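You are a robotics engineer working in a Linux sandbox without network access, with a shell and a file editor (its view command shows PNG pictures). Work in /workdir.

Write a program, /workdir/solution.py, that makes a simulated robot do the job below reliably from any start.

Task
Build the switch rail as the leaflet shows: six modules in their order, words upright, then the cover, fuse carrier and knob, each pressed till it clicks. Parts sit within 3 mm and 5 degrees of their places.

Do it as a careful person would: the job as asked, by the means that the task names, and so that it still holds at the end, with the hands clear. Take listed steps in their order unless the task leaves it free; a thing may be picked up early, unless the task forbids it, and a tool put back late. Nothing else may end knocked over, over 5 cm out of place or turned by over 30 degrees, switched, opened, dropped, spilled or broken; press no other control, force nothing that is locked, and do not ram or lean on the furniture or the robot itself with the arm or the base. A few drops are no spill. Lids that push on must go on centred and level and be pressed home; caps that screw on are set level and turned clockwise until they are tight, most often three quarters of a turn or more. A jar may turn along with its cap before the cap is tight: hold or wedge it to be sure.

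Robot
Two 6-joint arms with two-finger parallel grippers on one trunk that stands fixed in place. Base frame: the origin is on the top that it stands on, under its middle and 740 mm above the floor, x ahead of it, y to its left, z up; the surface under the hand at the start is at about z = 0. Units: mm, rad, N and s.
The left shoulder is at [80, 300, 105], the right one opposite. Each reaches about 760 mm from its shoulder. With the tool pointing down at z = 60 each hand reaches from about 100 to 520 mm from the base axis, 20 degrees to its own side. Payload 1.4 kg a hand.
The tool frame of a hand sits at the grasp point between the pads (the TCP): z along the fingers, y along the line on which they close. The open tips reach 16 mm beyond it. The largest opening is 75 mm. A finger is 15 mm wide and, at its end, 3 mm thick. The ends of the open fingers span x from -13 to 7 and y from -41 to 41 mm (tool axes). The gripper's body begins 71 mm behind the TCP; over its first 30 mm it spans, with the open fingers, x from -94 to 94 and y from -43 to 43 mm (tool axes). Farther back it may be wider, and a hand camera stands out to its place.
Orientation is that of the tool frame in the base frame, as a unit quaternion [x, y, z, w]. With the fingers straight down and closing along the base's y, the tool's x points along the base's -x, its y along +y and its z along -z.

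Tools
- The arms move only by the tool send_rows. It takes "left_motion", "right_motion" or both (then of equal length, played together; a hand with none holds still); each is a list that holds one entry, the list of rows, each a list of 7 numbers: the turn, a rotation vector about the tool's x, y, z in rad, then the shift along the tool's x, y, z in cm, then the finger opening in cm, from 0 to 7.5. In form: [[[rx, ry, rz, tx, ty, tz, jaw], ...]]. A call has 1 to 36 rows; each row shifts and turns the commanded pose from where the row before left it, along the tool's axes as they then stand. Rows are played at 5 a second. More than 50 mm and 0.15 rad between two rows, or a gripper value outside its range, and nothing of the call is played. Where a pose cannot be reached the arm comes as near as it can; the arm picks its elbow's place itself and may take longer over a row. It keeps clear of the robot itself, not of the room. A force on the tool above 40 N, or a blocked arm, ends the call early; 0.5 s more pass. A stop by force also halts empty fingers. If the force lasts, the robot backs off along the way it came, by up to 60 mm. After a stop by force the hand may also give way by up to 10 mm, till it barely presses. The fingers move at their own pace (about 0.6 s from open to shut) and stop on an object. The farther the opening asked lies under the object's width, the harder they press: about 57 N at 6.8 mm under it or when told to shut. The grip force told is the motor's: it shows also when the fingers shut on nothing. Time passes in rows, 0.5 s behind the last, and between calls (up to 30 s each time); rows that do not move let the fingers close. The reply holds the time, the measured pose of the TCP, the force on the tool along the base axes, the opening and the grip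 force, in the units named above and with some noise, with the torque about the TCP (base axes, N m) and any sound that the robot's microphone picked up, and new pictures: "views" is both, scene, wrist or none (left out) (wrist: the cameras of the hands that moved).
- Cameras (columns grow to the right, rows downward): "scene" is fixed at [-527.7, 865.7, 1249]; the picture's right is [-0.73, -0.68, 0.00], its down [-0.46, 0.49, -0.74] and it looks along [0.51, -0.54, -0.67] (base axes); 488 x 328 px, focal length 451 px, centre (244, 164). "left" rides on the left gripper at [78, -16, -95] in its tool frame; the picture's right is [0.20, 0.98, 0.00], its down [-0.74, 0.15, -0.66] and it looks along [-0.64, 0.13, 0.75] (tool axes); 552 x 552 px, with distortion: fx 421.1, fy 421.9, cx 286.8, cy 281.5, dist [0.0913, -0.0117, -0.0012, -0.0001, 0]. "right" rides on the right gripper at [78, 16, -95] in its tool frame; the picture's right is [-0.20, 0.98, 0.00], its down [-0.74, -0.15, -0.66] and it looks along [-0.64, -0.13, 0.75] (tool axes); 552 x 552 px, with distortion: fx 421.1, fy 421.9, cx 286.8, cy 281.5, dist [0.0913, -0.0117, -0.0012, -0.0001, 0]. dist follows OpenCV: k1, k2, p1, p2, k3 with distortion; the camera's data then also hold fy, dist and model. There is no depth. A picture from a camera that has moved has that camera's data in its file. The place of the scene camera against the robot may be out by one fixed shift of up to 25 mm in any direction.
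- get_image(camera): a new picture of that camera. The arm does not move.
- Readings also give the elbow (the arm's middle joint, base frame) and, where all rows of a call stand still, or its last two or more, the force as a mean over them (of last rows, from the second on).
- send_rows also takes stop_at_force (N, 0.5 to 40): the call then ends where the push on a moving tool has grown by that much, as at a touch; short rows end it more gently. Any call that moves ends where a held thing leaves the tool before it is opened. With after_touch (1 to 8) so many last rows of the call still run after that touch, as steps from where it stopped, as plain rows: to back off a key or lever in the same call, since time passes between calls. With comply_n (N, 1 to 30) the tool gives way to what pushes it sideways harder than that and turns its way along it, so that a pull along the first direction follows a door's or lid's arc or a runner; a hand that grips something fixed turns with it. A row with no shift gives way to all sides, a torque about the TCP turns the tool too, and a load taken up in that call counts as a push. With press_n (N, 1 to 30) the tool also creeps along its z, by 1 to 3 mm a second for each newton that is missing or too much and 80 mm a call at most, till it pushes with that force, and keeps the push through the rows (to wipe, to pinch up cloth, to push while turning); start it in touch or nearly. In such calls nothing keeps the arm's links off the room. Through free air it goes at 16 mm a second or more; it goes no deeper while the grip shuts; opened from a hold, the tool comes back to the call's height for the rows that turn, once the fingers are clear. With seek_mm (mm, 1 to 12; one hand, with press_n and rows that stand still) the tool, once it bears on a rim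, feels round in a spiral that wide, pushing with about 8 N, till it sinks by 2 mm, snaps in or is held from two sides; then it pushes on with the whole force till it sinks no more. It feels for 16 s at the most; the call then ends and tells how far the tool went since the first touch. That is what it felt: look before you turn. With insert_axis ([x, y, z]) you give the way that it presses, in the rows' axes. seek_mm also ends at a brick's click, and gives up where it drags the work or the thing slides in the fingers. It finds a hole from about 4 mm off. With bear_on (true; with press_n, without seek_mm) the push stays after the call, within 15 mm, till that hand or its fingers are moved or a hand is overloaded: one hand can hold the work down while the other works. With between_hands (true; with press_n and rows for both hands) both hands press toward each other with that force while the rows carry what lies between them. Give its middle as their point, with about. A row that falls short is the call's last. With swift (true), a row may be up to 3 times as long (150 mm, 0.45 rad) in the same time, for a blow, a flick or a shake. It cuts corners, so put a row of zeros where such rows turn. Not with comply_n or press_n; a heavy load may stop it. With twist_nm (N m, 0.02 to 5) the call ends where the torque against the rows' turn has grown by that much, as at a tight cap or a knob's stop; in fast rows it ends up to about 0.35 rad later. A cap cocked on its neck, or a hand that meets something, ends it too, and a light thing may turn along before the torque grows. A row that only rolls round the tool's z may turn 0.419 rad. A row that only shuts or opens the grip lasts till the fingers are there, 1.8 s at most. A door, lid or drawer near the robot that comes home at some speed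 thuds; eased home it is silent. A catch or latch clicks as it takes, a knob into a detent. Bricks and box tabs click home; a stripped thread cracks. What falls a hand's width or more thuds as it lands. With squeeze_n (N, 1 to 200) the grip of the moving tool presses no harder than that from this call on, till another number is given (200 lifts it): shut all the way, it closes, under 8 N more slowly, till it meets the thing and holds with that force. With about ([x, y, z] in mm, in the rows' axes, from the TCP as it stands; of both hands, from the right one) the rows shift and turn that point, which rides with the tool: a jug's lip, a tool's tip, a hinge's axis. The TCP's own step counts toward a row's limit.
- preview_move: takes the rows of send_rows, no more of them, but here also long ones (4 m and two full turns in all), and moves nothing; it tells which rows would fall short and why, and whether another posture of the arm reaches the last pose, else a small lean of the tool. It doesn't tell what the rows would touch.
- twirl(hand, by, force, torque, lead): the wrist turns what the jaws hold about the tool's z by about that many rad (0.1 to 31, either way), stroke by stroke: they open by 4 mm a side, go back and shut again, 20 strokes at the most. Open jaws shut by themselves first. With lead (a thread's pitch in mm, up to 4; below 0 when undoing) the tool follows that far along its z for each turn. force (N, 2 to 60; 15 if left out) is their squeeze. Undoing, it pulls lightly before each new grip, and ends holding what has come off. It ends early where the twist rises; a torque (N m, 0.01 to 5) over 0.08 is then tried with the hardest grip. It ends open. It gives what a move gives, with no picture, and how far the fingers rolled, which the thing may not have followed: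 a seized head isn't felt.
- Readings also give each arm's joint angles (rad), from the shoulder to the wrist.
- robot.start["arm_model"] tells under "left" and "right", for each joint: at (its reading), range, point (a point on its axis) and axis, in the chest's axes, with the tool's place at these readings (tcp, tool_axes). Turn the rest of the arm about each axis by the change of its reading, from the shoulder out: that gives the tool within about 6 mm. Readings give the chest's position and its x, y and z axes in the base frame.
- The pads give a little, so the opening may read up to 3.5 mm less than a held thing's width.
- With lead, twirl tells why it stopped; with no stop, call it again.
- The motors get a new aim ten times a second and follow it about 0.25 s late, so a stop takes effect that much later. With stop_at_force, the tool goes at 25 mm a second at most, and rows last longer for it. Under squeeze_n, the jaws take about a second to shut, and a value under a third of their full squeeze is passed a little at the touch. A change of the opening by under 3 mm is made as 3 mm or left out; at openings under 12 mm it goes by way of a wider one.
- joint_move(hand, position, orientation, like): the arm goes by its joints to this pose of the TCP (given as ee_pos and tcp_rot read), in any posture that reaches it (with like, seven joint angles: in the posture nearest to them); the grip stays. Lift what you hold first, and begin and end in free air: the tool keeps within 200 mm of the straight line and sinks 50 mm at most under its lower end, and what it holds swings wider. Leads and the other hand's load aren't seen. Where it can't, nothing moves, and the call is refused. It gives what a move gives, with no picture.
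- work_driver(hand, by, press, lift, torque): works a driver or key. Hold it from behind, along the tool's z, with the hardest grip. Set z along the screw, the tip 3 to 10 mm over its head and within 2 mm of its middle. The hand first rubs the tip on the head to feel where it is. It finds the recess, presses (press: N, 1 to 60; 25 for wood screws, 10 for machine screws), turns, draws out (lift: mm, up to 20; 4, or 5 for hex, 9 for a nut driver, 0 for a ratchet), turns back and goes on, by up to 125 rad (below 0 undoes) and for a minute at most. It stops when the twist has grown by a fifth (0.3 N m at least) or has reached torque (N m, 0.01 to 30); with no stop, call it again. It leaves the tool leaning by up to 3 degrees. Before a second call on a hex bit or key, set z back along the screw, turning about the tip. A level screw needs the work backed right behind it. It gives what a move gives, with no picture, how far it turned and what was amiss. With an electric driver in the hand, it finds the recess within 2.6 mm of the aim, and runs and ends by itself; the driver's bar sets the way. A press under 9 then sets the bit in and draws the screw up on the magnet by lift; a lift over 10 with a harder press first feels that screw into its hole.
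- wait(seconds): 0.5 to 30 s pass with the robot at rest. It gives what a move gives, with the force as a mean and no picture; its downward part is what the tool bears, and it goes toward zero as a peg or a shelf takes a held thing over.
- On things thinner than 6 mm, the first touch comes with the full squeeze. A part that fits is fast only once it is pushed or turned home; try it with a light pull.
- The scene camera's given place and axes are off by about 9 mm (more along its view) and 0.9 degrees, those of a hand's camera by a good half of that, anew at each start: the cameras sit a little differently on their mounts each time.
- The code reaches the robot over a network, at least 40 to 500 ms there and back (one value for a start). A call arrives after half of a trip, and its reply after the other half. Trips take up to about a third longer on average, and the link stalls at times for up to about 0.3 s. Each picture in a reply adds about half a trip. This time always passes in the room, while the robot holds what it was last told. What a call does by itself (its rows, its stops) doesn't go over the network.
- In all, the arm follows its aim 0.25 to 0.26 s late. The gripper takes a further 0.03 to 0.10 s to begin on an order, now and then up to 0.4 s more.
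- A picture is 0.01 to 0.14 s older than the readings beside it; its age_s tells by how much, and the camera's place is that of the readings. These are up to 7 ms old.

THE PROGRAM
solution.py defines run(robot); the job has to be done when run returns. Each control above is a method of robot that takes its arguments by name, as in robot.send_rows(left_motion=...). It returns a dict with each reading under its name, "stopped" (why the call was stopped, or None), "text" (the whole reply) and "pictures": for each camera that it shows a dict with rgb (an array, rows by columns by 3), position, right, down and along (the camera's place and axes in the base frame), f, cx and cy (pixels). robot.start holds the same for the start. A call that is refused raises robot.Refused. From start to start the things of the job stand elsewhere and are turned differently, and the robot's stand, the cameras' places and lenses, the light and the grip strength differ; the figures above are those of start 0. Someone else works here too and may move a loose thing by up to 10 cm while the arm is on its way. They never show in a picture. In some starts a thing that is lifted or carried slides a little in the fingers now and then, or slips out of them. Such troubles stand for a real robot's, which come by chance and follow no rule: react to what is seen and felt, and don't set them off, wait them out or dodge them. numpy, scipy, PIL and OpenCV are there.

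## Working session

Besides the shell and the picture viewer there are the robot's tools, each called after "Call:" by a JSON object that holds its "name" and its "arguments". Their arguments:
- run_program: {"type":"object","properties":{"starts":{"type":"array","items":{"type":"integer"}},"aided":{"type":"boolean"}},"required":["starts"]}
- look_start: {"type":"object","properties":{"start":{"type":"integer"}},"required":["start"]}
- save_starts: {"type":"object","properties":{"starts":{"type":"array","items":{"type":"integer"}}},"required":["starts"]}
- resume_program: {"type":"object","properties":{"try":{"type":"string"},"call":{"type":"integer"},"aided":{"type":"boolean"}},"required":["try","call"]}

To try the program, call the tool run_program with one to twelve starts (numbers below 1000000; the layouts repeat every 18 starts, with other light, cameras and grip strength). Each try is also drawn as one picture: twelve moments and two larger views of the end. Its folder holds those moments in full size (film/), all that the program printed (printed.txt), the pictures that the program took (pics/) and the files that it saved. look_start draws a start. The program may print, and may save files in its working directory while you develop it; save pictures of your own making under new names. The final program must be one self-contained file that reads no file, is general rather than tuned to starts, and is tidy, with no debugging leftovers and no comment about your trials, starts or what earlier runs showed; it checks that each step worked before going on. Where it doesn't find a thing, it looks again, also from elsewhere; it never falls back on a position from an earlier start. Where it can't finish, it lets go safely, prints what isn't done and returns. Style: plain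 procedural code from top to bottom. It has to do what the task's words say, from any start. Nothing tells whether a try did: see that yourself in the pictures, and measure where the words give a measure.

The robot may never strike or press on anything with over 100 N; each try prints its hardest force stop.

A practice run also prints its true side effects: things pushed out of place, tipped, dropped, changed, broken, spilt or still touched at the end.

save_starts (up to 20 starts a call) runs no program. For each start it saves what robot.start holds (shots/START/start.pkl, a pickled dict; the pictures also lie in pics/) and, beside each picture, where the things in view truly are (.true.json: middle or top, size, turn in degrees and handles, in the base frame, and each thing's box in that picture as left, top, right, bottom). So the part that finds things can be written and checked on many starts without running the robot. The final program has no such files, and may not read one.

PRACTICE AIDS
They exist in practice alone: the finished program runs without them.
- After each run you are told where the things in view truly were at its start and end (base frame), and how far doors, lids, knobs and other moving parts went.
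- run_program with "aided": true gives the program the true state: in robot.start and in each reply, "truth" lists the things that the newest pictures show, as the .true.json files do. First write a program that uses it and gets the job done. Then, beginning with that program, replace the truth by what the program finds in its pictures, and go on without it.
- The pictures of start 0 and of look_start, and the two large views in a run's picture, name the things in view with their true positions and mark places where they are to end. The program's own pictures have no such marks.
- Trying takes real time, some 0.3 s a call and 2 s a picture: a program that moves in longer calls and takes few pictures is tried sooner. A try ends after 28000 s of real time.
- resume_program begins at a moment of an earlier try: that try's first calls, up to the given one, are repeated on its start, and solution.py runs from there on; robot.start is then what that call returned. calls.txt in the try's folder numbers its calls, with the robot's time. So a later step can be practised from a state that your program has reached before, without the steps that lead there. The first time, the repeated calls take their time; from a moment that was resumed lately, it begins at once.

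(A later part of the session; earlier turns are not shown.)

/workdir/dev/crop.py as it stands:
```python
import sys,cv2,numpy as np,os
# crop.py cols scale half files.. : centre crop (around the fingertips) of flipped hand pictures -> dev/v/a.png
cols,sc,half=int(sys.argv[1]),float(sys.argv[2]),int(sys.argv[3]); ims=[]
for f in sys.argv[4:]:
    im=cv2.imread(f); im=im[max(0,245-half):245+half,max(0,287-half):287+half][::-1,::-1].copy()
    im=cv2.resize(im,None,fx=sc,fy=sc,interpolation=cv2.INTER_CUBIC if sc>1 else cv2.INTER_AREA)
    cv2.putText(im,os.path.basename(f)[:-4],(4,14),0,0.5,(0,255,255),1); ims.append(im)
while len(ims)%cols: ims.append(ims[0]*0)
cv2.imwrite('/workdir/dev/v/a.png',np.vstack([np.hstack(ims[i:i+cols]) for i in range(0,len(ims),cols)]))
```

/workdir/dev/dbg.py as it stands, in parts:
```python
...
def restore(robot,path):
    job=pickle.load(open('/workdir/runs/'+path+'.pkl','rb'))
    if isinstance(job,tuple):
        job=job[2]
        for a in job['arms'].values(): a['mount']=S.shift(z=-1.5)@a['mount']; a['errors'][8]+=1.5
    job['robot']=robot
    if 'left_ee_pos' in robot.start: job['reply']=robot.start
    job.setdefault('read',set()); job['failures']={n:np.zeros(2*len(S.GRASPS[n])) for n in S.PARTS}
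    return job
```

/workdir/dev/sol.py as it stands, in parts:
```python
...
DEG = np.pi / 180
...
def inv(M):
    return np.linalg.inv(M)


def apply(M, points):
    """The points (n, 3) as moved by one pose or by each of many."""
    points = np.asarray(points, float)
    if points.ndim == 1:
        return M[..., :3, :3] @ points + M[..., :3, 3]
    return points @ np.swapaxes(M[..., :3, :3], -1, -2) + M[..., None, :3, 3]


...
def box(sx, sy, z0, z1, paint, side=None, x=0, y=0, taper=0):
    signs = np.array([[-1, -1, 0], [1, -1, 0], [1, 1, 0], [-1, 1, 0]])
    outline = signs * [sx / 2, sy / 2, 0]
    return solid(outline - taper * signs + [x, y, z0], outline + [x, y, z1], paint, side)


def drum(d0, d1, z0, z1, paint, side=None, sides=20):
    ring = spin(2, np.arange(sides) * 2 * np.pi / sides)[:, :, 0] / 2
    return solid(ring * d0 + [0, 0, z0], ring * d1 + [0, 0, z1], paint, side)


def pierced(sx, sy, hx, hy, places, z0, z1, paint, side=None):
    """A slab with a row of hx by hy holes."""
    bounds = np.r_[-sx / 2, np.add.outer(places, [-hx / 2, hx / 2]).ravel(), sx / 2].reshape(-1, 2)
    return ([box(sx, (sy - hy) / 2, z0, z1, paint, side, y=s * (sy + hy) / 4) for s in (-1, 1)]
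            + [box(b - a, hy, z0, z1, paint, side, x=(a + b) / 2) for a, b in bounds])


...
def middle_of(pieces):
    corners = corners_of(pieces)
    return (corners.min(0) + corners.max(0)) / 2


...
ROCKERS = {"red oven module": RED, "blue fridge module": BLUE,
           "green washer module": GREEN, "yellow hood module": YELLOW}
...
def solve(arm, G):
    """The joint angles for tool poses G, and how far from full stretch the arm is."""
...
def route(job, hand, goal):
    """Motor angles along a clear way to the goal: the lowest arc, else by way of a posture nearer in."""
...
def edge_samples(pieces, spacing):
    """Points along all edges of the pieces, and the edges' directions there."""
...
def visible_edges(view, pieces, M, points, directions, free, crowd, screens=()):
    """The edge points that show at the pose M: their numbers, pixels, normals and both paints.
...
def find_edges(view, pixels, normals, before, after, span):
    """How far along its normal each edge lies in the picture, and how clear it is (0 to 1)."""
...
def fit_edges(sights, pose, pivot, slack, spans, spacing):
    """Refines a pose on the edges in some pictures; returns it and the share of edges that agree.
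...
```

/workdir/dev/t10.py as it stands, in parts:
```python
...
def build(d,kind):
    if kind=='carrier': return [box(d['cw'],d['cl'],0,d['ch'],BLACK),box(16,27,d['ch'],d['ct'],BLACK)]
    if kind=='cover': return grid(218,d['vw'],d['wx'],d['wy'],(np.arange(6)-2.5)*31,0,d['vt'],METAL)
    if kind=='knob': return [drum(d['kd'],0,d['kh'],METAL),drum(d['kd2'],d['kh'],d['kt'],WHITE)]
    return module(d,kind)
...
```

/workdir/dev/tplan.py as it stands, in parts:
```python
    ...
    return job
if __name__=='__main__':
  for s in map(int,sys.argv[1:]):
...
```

```bash
cd /workdir; cut -c1-150 runs/018_start7/printed.txt | grep -v "stopped in" | head -90
```

```text
PLAN red oven module left 46 60 tilt 30 [ 160.82 -212.92] -> (array([165.  , -11.33]), np.float64(0.0)) c2.8
  1 t198 l red ov track sure=0.71 shown=1.00 moved=[3.6 -2.1 4.7 -1.2 0.9 0.3]
  2 t200 l red ov track sure=0.73 shown=1.00 moved=[0.4 0.2 5.1 -0.6 0.5 0.0]
  3 t208 l red ov track sure=0.47 shown=1.00 moved=[-2.5 0.1 3.8 -0.4 0.4 -0.2]
    closed 45.0 58.9 [ 3.32 -1.62  2.37  0.36  0.12 -0.28]
  4 t217 l red ov load edges=0.67 paints=0.75 moved=[0.5 0.0 -0.1 -0.6 0.4 -1.4] w=45.00
  5 t224 l red ov load edges=0.71 paints=0.72 moved=[-0.3 0.1 0.4 -0.1 0.9 -0.2] w=45.00
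    put [ 1.26 -3.36  1.43 -1.15 -0.34  0.19] [-0.3, 2.0, -1.3]
  6 t231 l red ov track sure=0.75 shown=1.00 moved=[1.4 -0.1 2.6 0.3 0.3 0.0]
PLAN red oven module right 46 60 tilt 45 [167.6  -14.75] -> (array([425., -90.]), np.float64(1.0)) c0.6
  7 t250 r red ov track sure=0.53 shown=1.00 moved=[-1.9 3.3 0.5 -1.1 -0.4 -1.2]
    word red oven module 10.96 0.94 slant 0.98
  8 t252 r red ov track sure=0.51 shown=1.00 moved=[-0.9 1.2 0.3 -0.4 -0.5 -0.1]
    word red oven module 11.53 0.91 slant 0.98
  9 t255 r red ov track sure=0.31 shown=1.00 moved=[-0.5 -0.8 0.2 0.4 0.5 1.2]
    word red oven module 11.44 0.83 slant 0.98
    closed 45.0 58.9 [-0.08  0.36 -0.37 -0.16  0.06 -0.19]
 10 t262 r red ov load edges=0.83 paints=0.42 moved=[-0.2 -0.1 -0.4 0.1 -0.2 0.3] w=45.00
 11 t273 r red ov load edges=0.92 paints=0.83 moved=[0.9 0.3 -1.3 0.6 -0.7 0.3] w=45.00
    put [-0.31  2.56 -0.36  1.43  0.35 -0.57] [-0.8, -0.2, -1.0]
 12 t280 r red ov track sure=0.73 shown=1.00 moved=[0.6 -1.7 -0.6 0.7 0.8 -0.7]
    word red oven module 18.53 1.48 slant 0.99
PLAN red oven module right 31.5 45.5 tilt 1 [424.98 -88.88] -> seat c0.4
 13 t292 r red ov track sure=0.78 shown=1.00 moved=[-1.1 0.3 -1.5 -0.3 -1.0 0.2]
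    word red oven module 13.62 1.24 slant 0.85
 14 t294 r red ov track sure=0.80 shown=1.00 moved=[-0.1 0.4 -1.1 -0.0 -0.3 -0.0]
    word red oven module 14.20 1.29 slant 0.84
 15 t299 r red ov track sure=0.72 shown=0.97 moved=[-0.1 -0.4 -1.9 -1.1 -0.2 -0.1]
    word red oven module 18.38 1.73 slant 0.76
    closed 31.2 58.7 [-0.12 -0.01 -2.55 -0.25 -0.1  -0.47]
 16 t307 r red ov load edges=0.71 paints=0.87 moved=[-0.8 0.2 2.1 -1.2 3.4 -0.9] w=31.20
 17 t311 r red ov load edges=0.77 paints=0.94 moved=[0.3 0.0 -0.3 -0.1 0.2 0.1] w=31.00
 18 t311 r rail rail ag=0.99 moved=[-0.3 -1.2 -0.9 0.4 0.2 -0.0] part=[-0.6 0.4 35.6 0.4 -0.6 0.2]
 19 t314 r red ov load edges=0.74 paints=0.94 moved=[0.3 0.0 -0.3 -0.1 0.3 0.0] w=31.00
 20 t314 r rail rail ag=0.95 moved=[0.4 -1.4 -0.8 0.4 0.2 -0.1] part=[-0.2 0.2 27.3 0.3 -0.2 0.0]
    probe [0. 0.] [ 0.69 -0.61 14.  ] [0.16, -0.04, 1.31]
    pressed 20 [ 0.83 -0.68  8.11 -0.09  0.07  0.62] [0.2, 2.6, 21.6] [0.66, 2.45, 18.06]
    pressed 30 [ 2.52 -1.82  4.73 -0.01 -0.01  0.69] [-0.4, 1.0, 28.4] [0.92, 3.38, 28.61]
 21 t332 r rail rail ag=0.86 moved=[0.0 -1.4 -1.0 0.4 0.5 -0.2] part=[0.0 0.4 0.2 0.2 0.0 0.0]
 22 t332 r red ov seat edges=0.71 off=[0.8 -0.4 9.0 0.2 -0.2 0.1]
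checkpoint c1 t 331.6
PLAN blue fridge module left 46 60 tilt 37 [250.85 134.52] -> (array([275., 225.]), np.float64(1.0)) c1.8
 23 t351 l blue f track sure=0.61 shown=1.00 moved=[-2.3 -1.9 2.1 0.2 0.1 -0.3]
    word blue fridge module 11.28 1.41 slant 0.95
 24 t354 l blue f track sure=0.60 shown=1.00 moved=[-0.4 -0.7 2.3 0.3 0.1 -0.1]
    word blue fridge module 12.01 1.56 slant 0.95
 25 t360 l blue f track sure=0.61 shown=1.00 moved=[-0.6 0.9 1.8 -0.3 -0.0 0.3]
    word blue fridge module 11.54 1.37 slant 0.97
    closed 45.0 59.3 [ 3.64  0.5   8.12 -0.15 -0.18 -0.11]
 26 t369 l blue f load edges=0.65 paints=0.79 moved=[-1.0 -0.3 0.3 -0.2 0.7 -0.2] w=45.00
 27 t379 l blue f load edges=0.72 paints=0.78 moved=[0.3 0.1 0.6 -0.3 2.4 -0.3] w=45.00
    put [ 0.73 -2.35 -1.13 -1.    0.17  0.47] [-0.3, 0.5, 2.0]
 28 t386 l blue f track sure=0.77 shown=1.00 moved=[-0.3 3.3 -1.5 -1.0 0.6 1.3]
    word blue fridge module 11.03 1.90 slant 0.97
PLAN blue fridge module left 31.5 45.5 tilt 1 [275.26 225.59] -> seat c0.1
 29 t391 l blue f track sure=0.77 shown=1.00 moved=[2.7 -1.3 -2.1 1.3 0.2 -0.5]
    word blue fridge module 9.99 1.81 slant 0.87
 30 t393 l blue f track sure=0.82 shown=1.00 moved=[0.4 -0.3 -2.3 0.5 0.3 -0.0]
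    word blue fridge module 10.04 2.02 slant 0.86
 31 t396 l blue f track sure=0.72 shown=0.97 moved=[-0.5 0.2 -3.1 -0.0 0.3 0.3]
    word blue fridge module 11.64 2.49 slant 0.78
    closed 31.0 59.4 [ 0.66  1.15 -1.7  -0.16  0.13  0.08]
 32 t404 l blue f load edges=0.76 paints=0.94 moved=[-0.7 0.0 1.4 -0.6 0.5 -0.4] w=31.00
 33 t416 l blue f load edges=0.68 paints=0.94 moved=[0.3 -0.1 -0.3 -0.0 0.5 0.1] w=31.00
 34 t416 l rail rail ag=0.70 moved=[0.4 -2.6 -1.3 0.7 0.9 -0.0] part=[-4.0 0.8 36.4 0.9 -0.4 0.5]
 35 t418 l blue f load edges=0.67 paints=0.94 moved=[0.3 -0.1 -0.2 -0.0 0.5 0.1] w=31.00
 36 t418 l rail rail ag=0.68 moved=[-0.4 -2.8 -1.3 0.6 1.0 -0.2] part=[0.5 1.1 27.5 0.3 -0.0 0.2]
    probe [0. 0.] [-0.07 -1.08 22.05] [1.45, -2.15, 4.71]
    probe [0.   0.25] [-1.04 -0.44 21.76] [0.97, -2.17, 5.51]
    probe [0.25 0.25] [ 0.12 -0.45 21.15] [-0.02, -0.13, 3.64]
    probe [0.  0.5] [-1.1  -0.16 21.46] [0.83, -1.95, 5.15]
    probe [0.25 0.5 ] [-0.22  0.86 21.45] [-0.06, -0.69, 4.25]
    probe [0.75 0.25] [-0.5  -1.35 21.66] [0.32, -0.97, 4.41]
    probe [0.75 0.25] [-0.94 -0.95 21.67] [1.11, -2.2, 4.82]
    probe [0.75 0.25] [-0.58 -0.59 21.66] [0.51, -1.38, 4.59]
 37 t469 l blue f load edges=0.62 paints=0.94 moved=[0.2 -0.1 -0.2 -0.1 0.4 0.1] w=31.00
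 38 t469 l rail rail ag=0.68 moved=[0.5 -1.4 -1.2 0.7 0.9 0.0] part=[1.8 -0.3 24.1 -0.1 -0.1 -0.1]
 39 t471 l blue f load edges=0.68 paints=0.94 moved=[0.1 -0.1 -0.1 -0.1 -0.1 0.1] w=31.00
 40 t471 l rail rail ag=0.70 moved=[0.4 -2.0 -0.3 0.6 0.8 -0.0] part=[-0.1 0.2 24.8 0.0 0.2 -0.1]
    probe [0. 0.] [-0.18 -0.32 20.6 ] [0.59, -1.24, 3.75]
    probe [0.25 0.25] [-0.14  0.44 20.41] [0.71, -1.7, 3.29]
    probe [0.75 0.  ] [ 0.29 -0.5  20.52] [0.39, -0.98, 2.87]
    probe [0.75 0.5 ] [-0.37 -0.08 20.73] [0.98, -2.07, 4.44]
    probe [1.  0.5] [ 0.41 -0.4  20.51] [1.28, -2.21, 4.02]
    probe [0.75 1.  ] [ 0.38  0.98 20.53] [0.24, -1.33, 4.19]
    probe [-1.25  0.5 ] [-3.11  0.02 13.86] [0.76, -0.71, 0.67]
    t518 snap  [-0.5, -2.3, 20.1]
    pressed 20 [-3.54  0.1  -3.66  0.53  0.22  0.16] [-0.5, -2.3, 20.1] [0.18, -1.71, 13.52]
 41 t521 l rail rail ag=0.67 moved=[1.0 -1.9 -1.2 0.6 0.6 0.1] part=[0.1 -0.7 0.9 -0.2 -0.0 -0.2]
 42 t521 l blue f seat edges=0.56 off=[-1.8 -0.1 -0.7 0.0 -0.2 -0.0]
```

```bash
cd /workdir
python3 dev/crop.py 3 1.9 115 runs/018_start7/tr/0{09,16,22,25,44,45}*.jpg
```

```text
(no output)
```

View /workdir/dev/v/a.png

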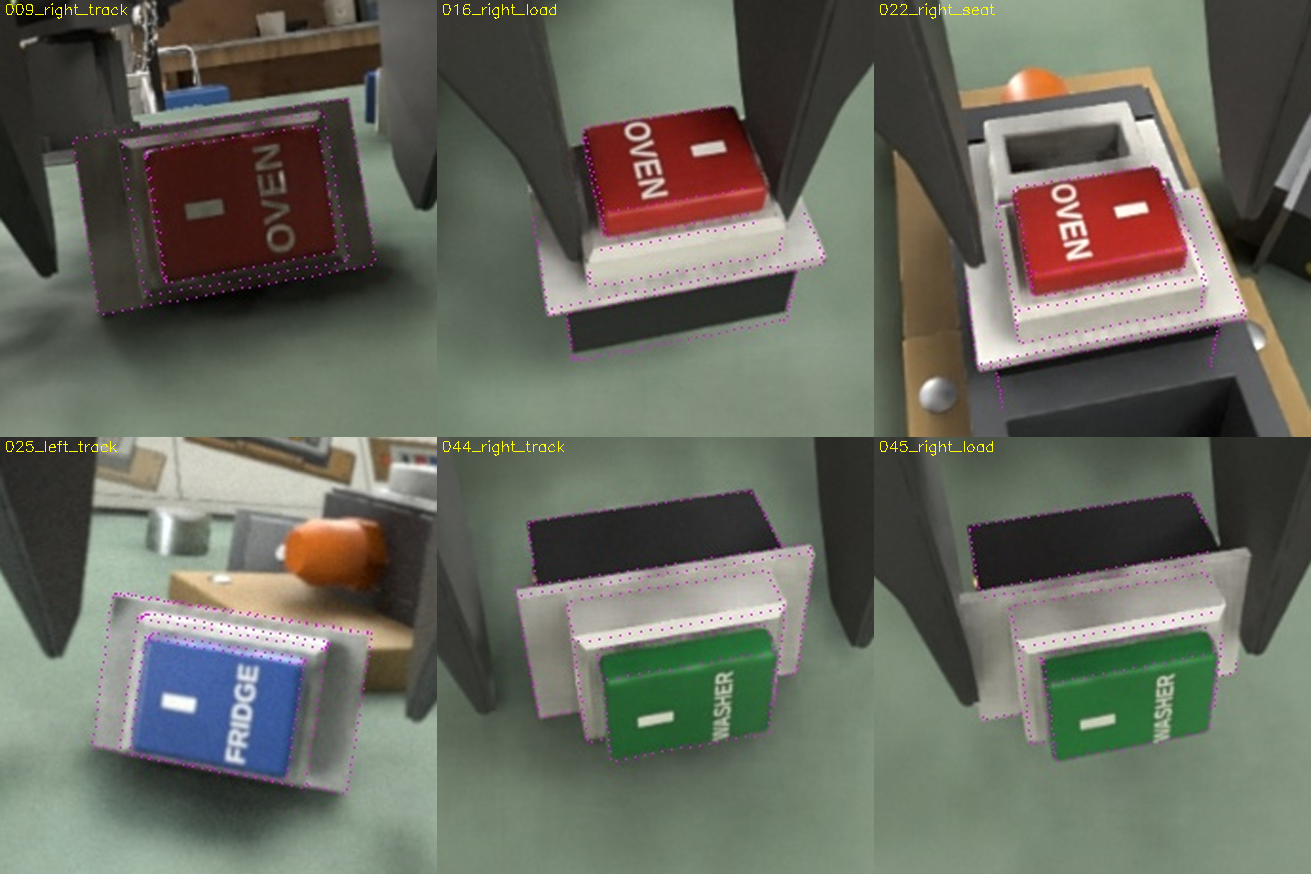

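```bash
cd /workdir/dev; cat > ba2.py <<'EOF'
from dbg import *
import glob,sys
from sol import box,pierced,drum,moved,frame,spin,DEG,BLACK,WHITE,GREY,METAL,MIRROR,SLATE,WOOD,ORANGE
def tones(v):
    roots = 16 * np.sqrt(cv2.GaussianBlur(v['rgb'].astype(np.float32), (0, 0), 0.6) + 4)
    t = roots @ np.float32([[1 / 3, -0.75, 0.8], [1 / 3, 1.5, 0], [1 / 3, -0.75, -0.8]])
    t[..., 1:] = cv2.GaussianBlur(t[..., 1:], (0, 0), 0.6); v['tones']=t; return v
def load(pats,test):
    out=[]
    for p in pats:
        for f in sorted(glob.glob('/workdir/runs/'+p+'/tr/*.pkl')):
            tag=glob.glob(f[:-4]+'_*.jpg')[0].split('_')[-1][:-4]
            o=pickle.load(open(f,'rb')); o['tag']=tag; o['f']=f
            if test(o): tones(o['view']); out.append(o)
    return out
def adjust(obs,build,D,fixed,spacing=1.2,rounds=4,slack=np.r_[20,20,20,.03,.03,.05],prior=1.0):
    keys=[k for k in D if k not in fixed]; D0=dict(D)
    for it in range(rounds):
        H=np.eye(len(keys))/prior**2; g=np.array([D0[k]-D[k] for k in keys])/prior**2; ags=[]
        for o in obs:
            v,cam=o['view'],o['camera']; pcs=build(D,o); piv=S.middle_of(pcs); free=o.get('free',v['free'])
            o['pose'],ag=S.fit_edges([(v,cam,pcs,free,())],o['pose'],piv,slack,(5,3,2),spacing); ags.append(ag); o['ag']=ag
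            if ag<.55: continue
            P,Dr=S.edge_samples(pcs,spacing); M=S.inv(cam)@o['pose']
            idx,px,nr,b,a=S.visible_edges(v,pcs,M,P,Dr,free,5)
            away,clear=S.find_edges(v,px,nr,b,a,3)
            seen=S.apply(M,P[idx]); K=v['K']; pull=nr*[K[0,0],K[1,1]]/seen[:,2:]; pull=np.c_[pull,-(pull*seen[:,:2]).sum(1)/seen[:,2]]@M[:3,:3]
            Jp=np.c_[pull,np.cross(P[idx]-piv,pull)]; Jd=[]
            for k in keys:
                Q=S.edge_samples(build({**D,k:D[k]+1e-5},o),spacing)[0]
                Jd.append(((Q[idx]-P[idx])*pull).sum(1)/1e-5 if len(Q)==len(P) else np.zeros(len(idx)))
            Jd=np.array(Jd).T; w=clear/(1+(away/1.)**2)*.3
            A=Jp.T@(Jp*w[:,None])+np.diag([0,0,0,1e3,1e3,1e3]); B=Jp.T@(Jd*w[:,None]); Ai=np.linalg.inv(A+1e-6*np.eye(6))
            H+=Jd.T@(Jd*w[:,None])-B.T@Ai@B; g+=Jd.T@(w*away)-B.T@Ai@(Jp.T@(w*away))
        st=np.linalg.solve(H,g); sd=np.sqrt(np.diag(np.linalg.inv(H)))
        for k,x in zip(keys,st): D[k]+=x
        print('ag %.3f'%np.mean(ags),' '.join('%s=%.2f'%(k,D[k]) for k in keys))
    print('sd',' '.join('%s=%.2f'%(k,s) for k,s in zip(keys,sd)))
    return D
def module(D,o):
    n=o['name']; c=GREY if n==S.DIMMER else WHITE
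    p=[box(D['bw'],D['bl'],D['z0'],D['ch'],BLACK,taper=D['tp']),box(D['bw'],D['bl'],D['ch'],D['f0'],BLACK),box(D['fw'],D['fl'],D['f0'],D['f1'],c)]
    if n==S.FUSE: return p+pierced(D['zw'],D['zl'],D['pw'],D['pl'],[0],D['f1'],D['z1'],c)
    p+=[box(D['zw'],D['zl'],D['f1'],D['z1'],c)]
    return p+([drum(D['sd'],D['sd'],D['z1'],D['s1'],METAL,sides=8)] if n==S.DIMMER else [box(D['rw'],D['rl'],D['z1'],D['r1'],S.ROCKERS[n])])
MD=dict(bw=22.01,bl=40.01,z0=0,ch=2.51,tp=1.2,f0=22.01,fw=28.01,fl=45.9,f1=24,zw=23.01,zl=31.51,z1=33.01,pw=10.21,pl=24.71,rw=18.71,rl=25.31,r1=39.02,sd=6.01,s1=46.02)
if __name__=='__main__':
    obs=load(sys.argv[1:],lambda o:o['name'] in S.MODULES and (o['tag']=='track' or o['tag']=='load' and abs(o['pose'][0,3]-300)>30)); print(len(obs))
    adjust(obs,module,MD,['fl','f1'],rounds=5)
EOF
time python3 ba2.py 018_start7
```

```text
32
ag 0.791 bw=21.83 bl=39.84 z0=-0.04 ch=1.96 tp=1.57 f0=21.89 fw=27.94 zw=23.50 zl=31.76 z1=32.45 pw=10.21 pl=24.71 rw=18.77 rl=25.35 r1=38.52 sd=6.01 s1=46.02
ag 0.834 bw=21.91 bl=39.79 z0=-0.02 ch=1.92 tp=1.81 f0=21.75 fw=27.93 zw=23.89 zl=31.92 z1=31.99 pw=10.21 pl=24.71 rw=18.77 rl=25.40 r1=38.31 sd=6.01 s1=46.02
ag 0.840 bw=21.85 bl=39.79 z0=-0.11 ch=1.86 tp=1.82 f0=21.71 fw=27.91 zw=24.03 zl=31.98 z1=31.79 pw=10.21 pl=24.71 rw=18.75 rl=25.40 r1=38.27 sd=6.01 s1=46.02
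ag 0.853 bw=21.83 bl=39.79 z0=-0.12 ch=1.85 tp=1.81 f0=21.70 fw=27.91 zw=24.10 zl=32.02 z1=31.69 pw=10.21 pl=24.71 rw=18.74 rl=25.40 r1=38.30 sd=6.01 s1=46.02
ag 0.851 bw=21.85 bl=39.77 z0=-0.09 ch=1.89 tp=1.81 f0=21.72 fw=27.92 zw=24.12 zl=32.03 z1=31.65 pw=10.21 pl=24.71 rw=18.71 rl=25.38 r1=38.34 sd=6.01 s1=46.02
sd bw=0.11 bl=0.08 z0=0.15 ch=0.12 tp=0.06 f0=0.07 fw=0.06 zw=0.07 zl=0.06 z1=0.07 pw=1.00 pl=1.00 rw=0.06 rl=0.05 r1=0.08 sd=1.00 s1=1.00
real	0m6.286s
user	0m6.101s
sys	0m0.277s
```

```bash
cd /workdir; ls dev dev/src runs; cat dev/build.sh; wc -l dev/src/*.py
```

```text
dev:
__pycache__
arm.py
ba.py
ba2.py
build.sh
crop.py
dbg.py
geo.py
hobs.pkl
hobs2.pkl
kin.py
lib.py
mont.py
ov.py
sol.py
src
t1.py
t10.py
t11.py
t12.py
t2.py
t3.py
t4.py
t5.py
t6.py
t7.py
t8.py
t9.py
tplan.py
tplan2.py
v

dev/src:
1_shapes.py
2_arms.py
3_vision.py
4_survey.py
5_plan.py
6_handling.py
7_fitting.py
9_run.py

runs:
002_start1
003_start2
004_start2
005_start2
006_start11
006_start2
006_start7
007_start7
008_start7
009_start7
010_start7
011_start7
012_start7
013_start7
014_start7
015_start7
016_start7
017_start7
018_start7
#!/bin/bash
cd /workdir/dev; cat src/[0-9]*.py > sol.py
  230 dev/src/1_shapes.py
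  280 dev/src/2_arms.py
  246 dev/src/3_vision.py
  317 dev/src/4_survey.py
  124 dev/src/5_plan.py
  115 dev/src/6_handling.py
   85 dev/src/7_fitting.py
    9 dev/src/9_run.py
 1406 total
```

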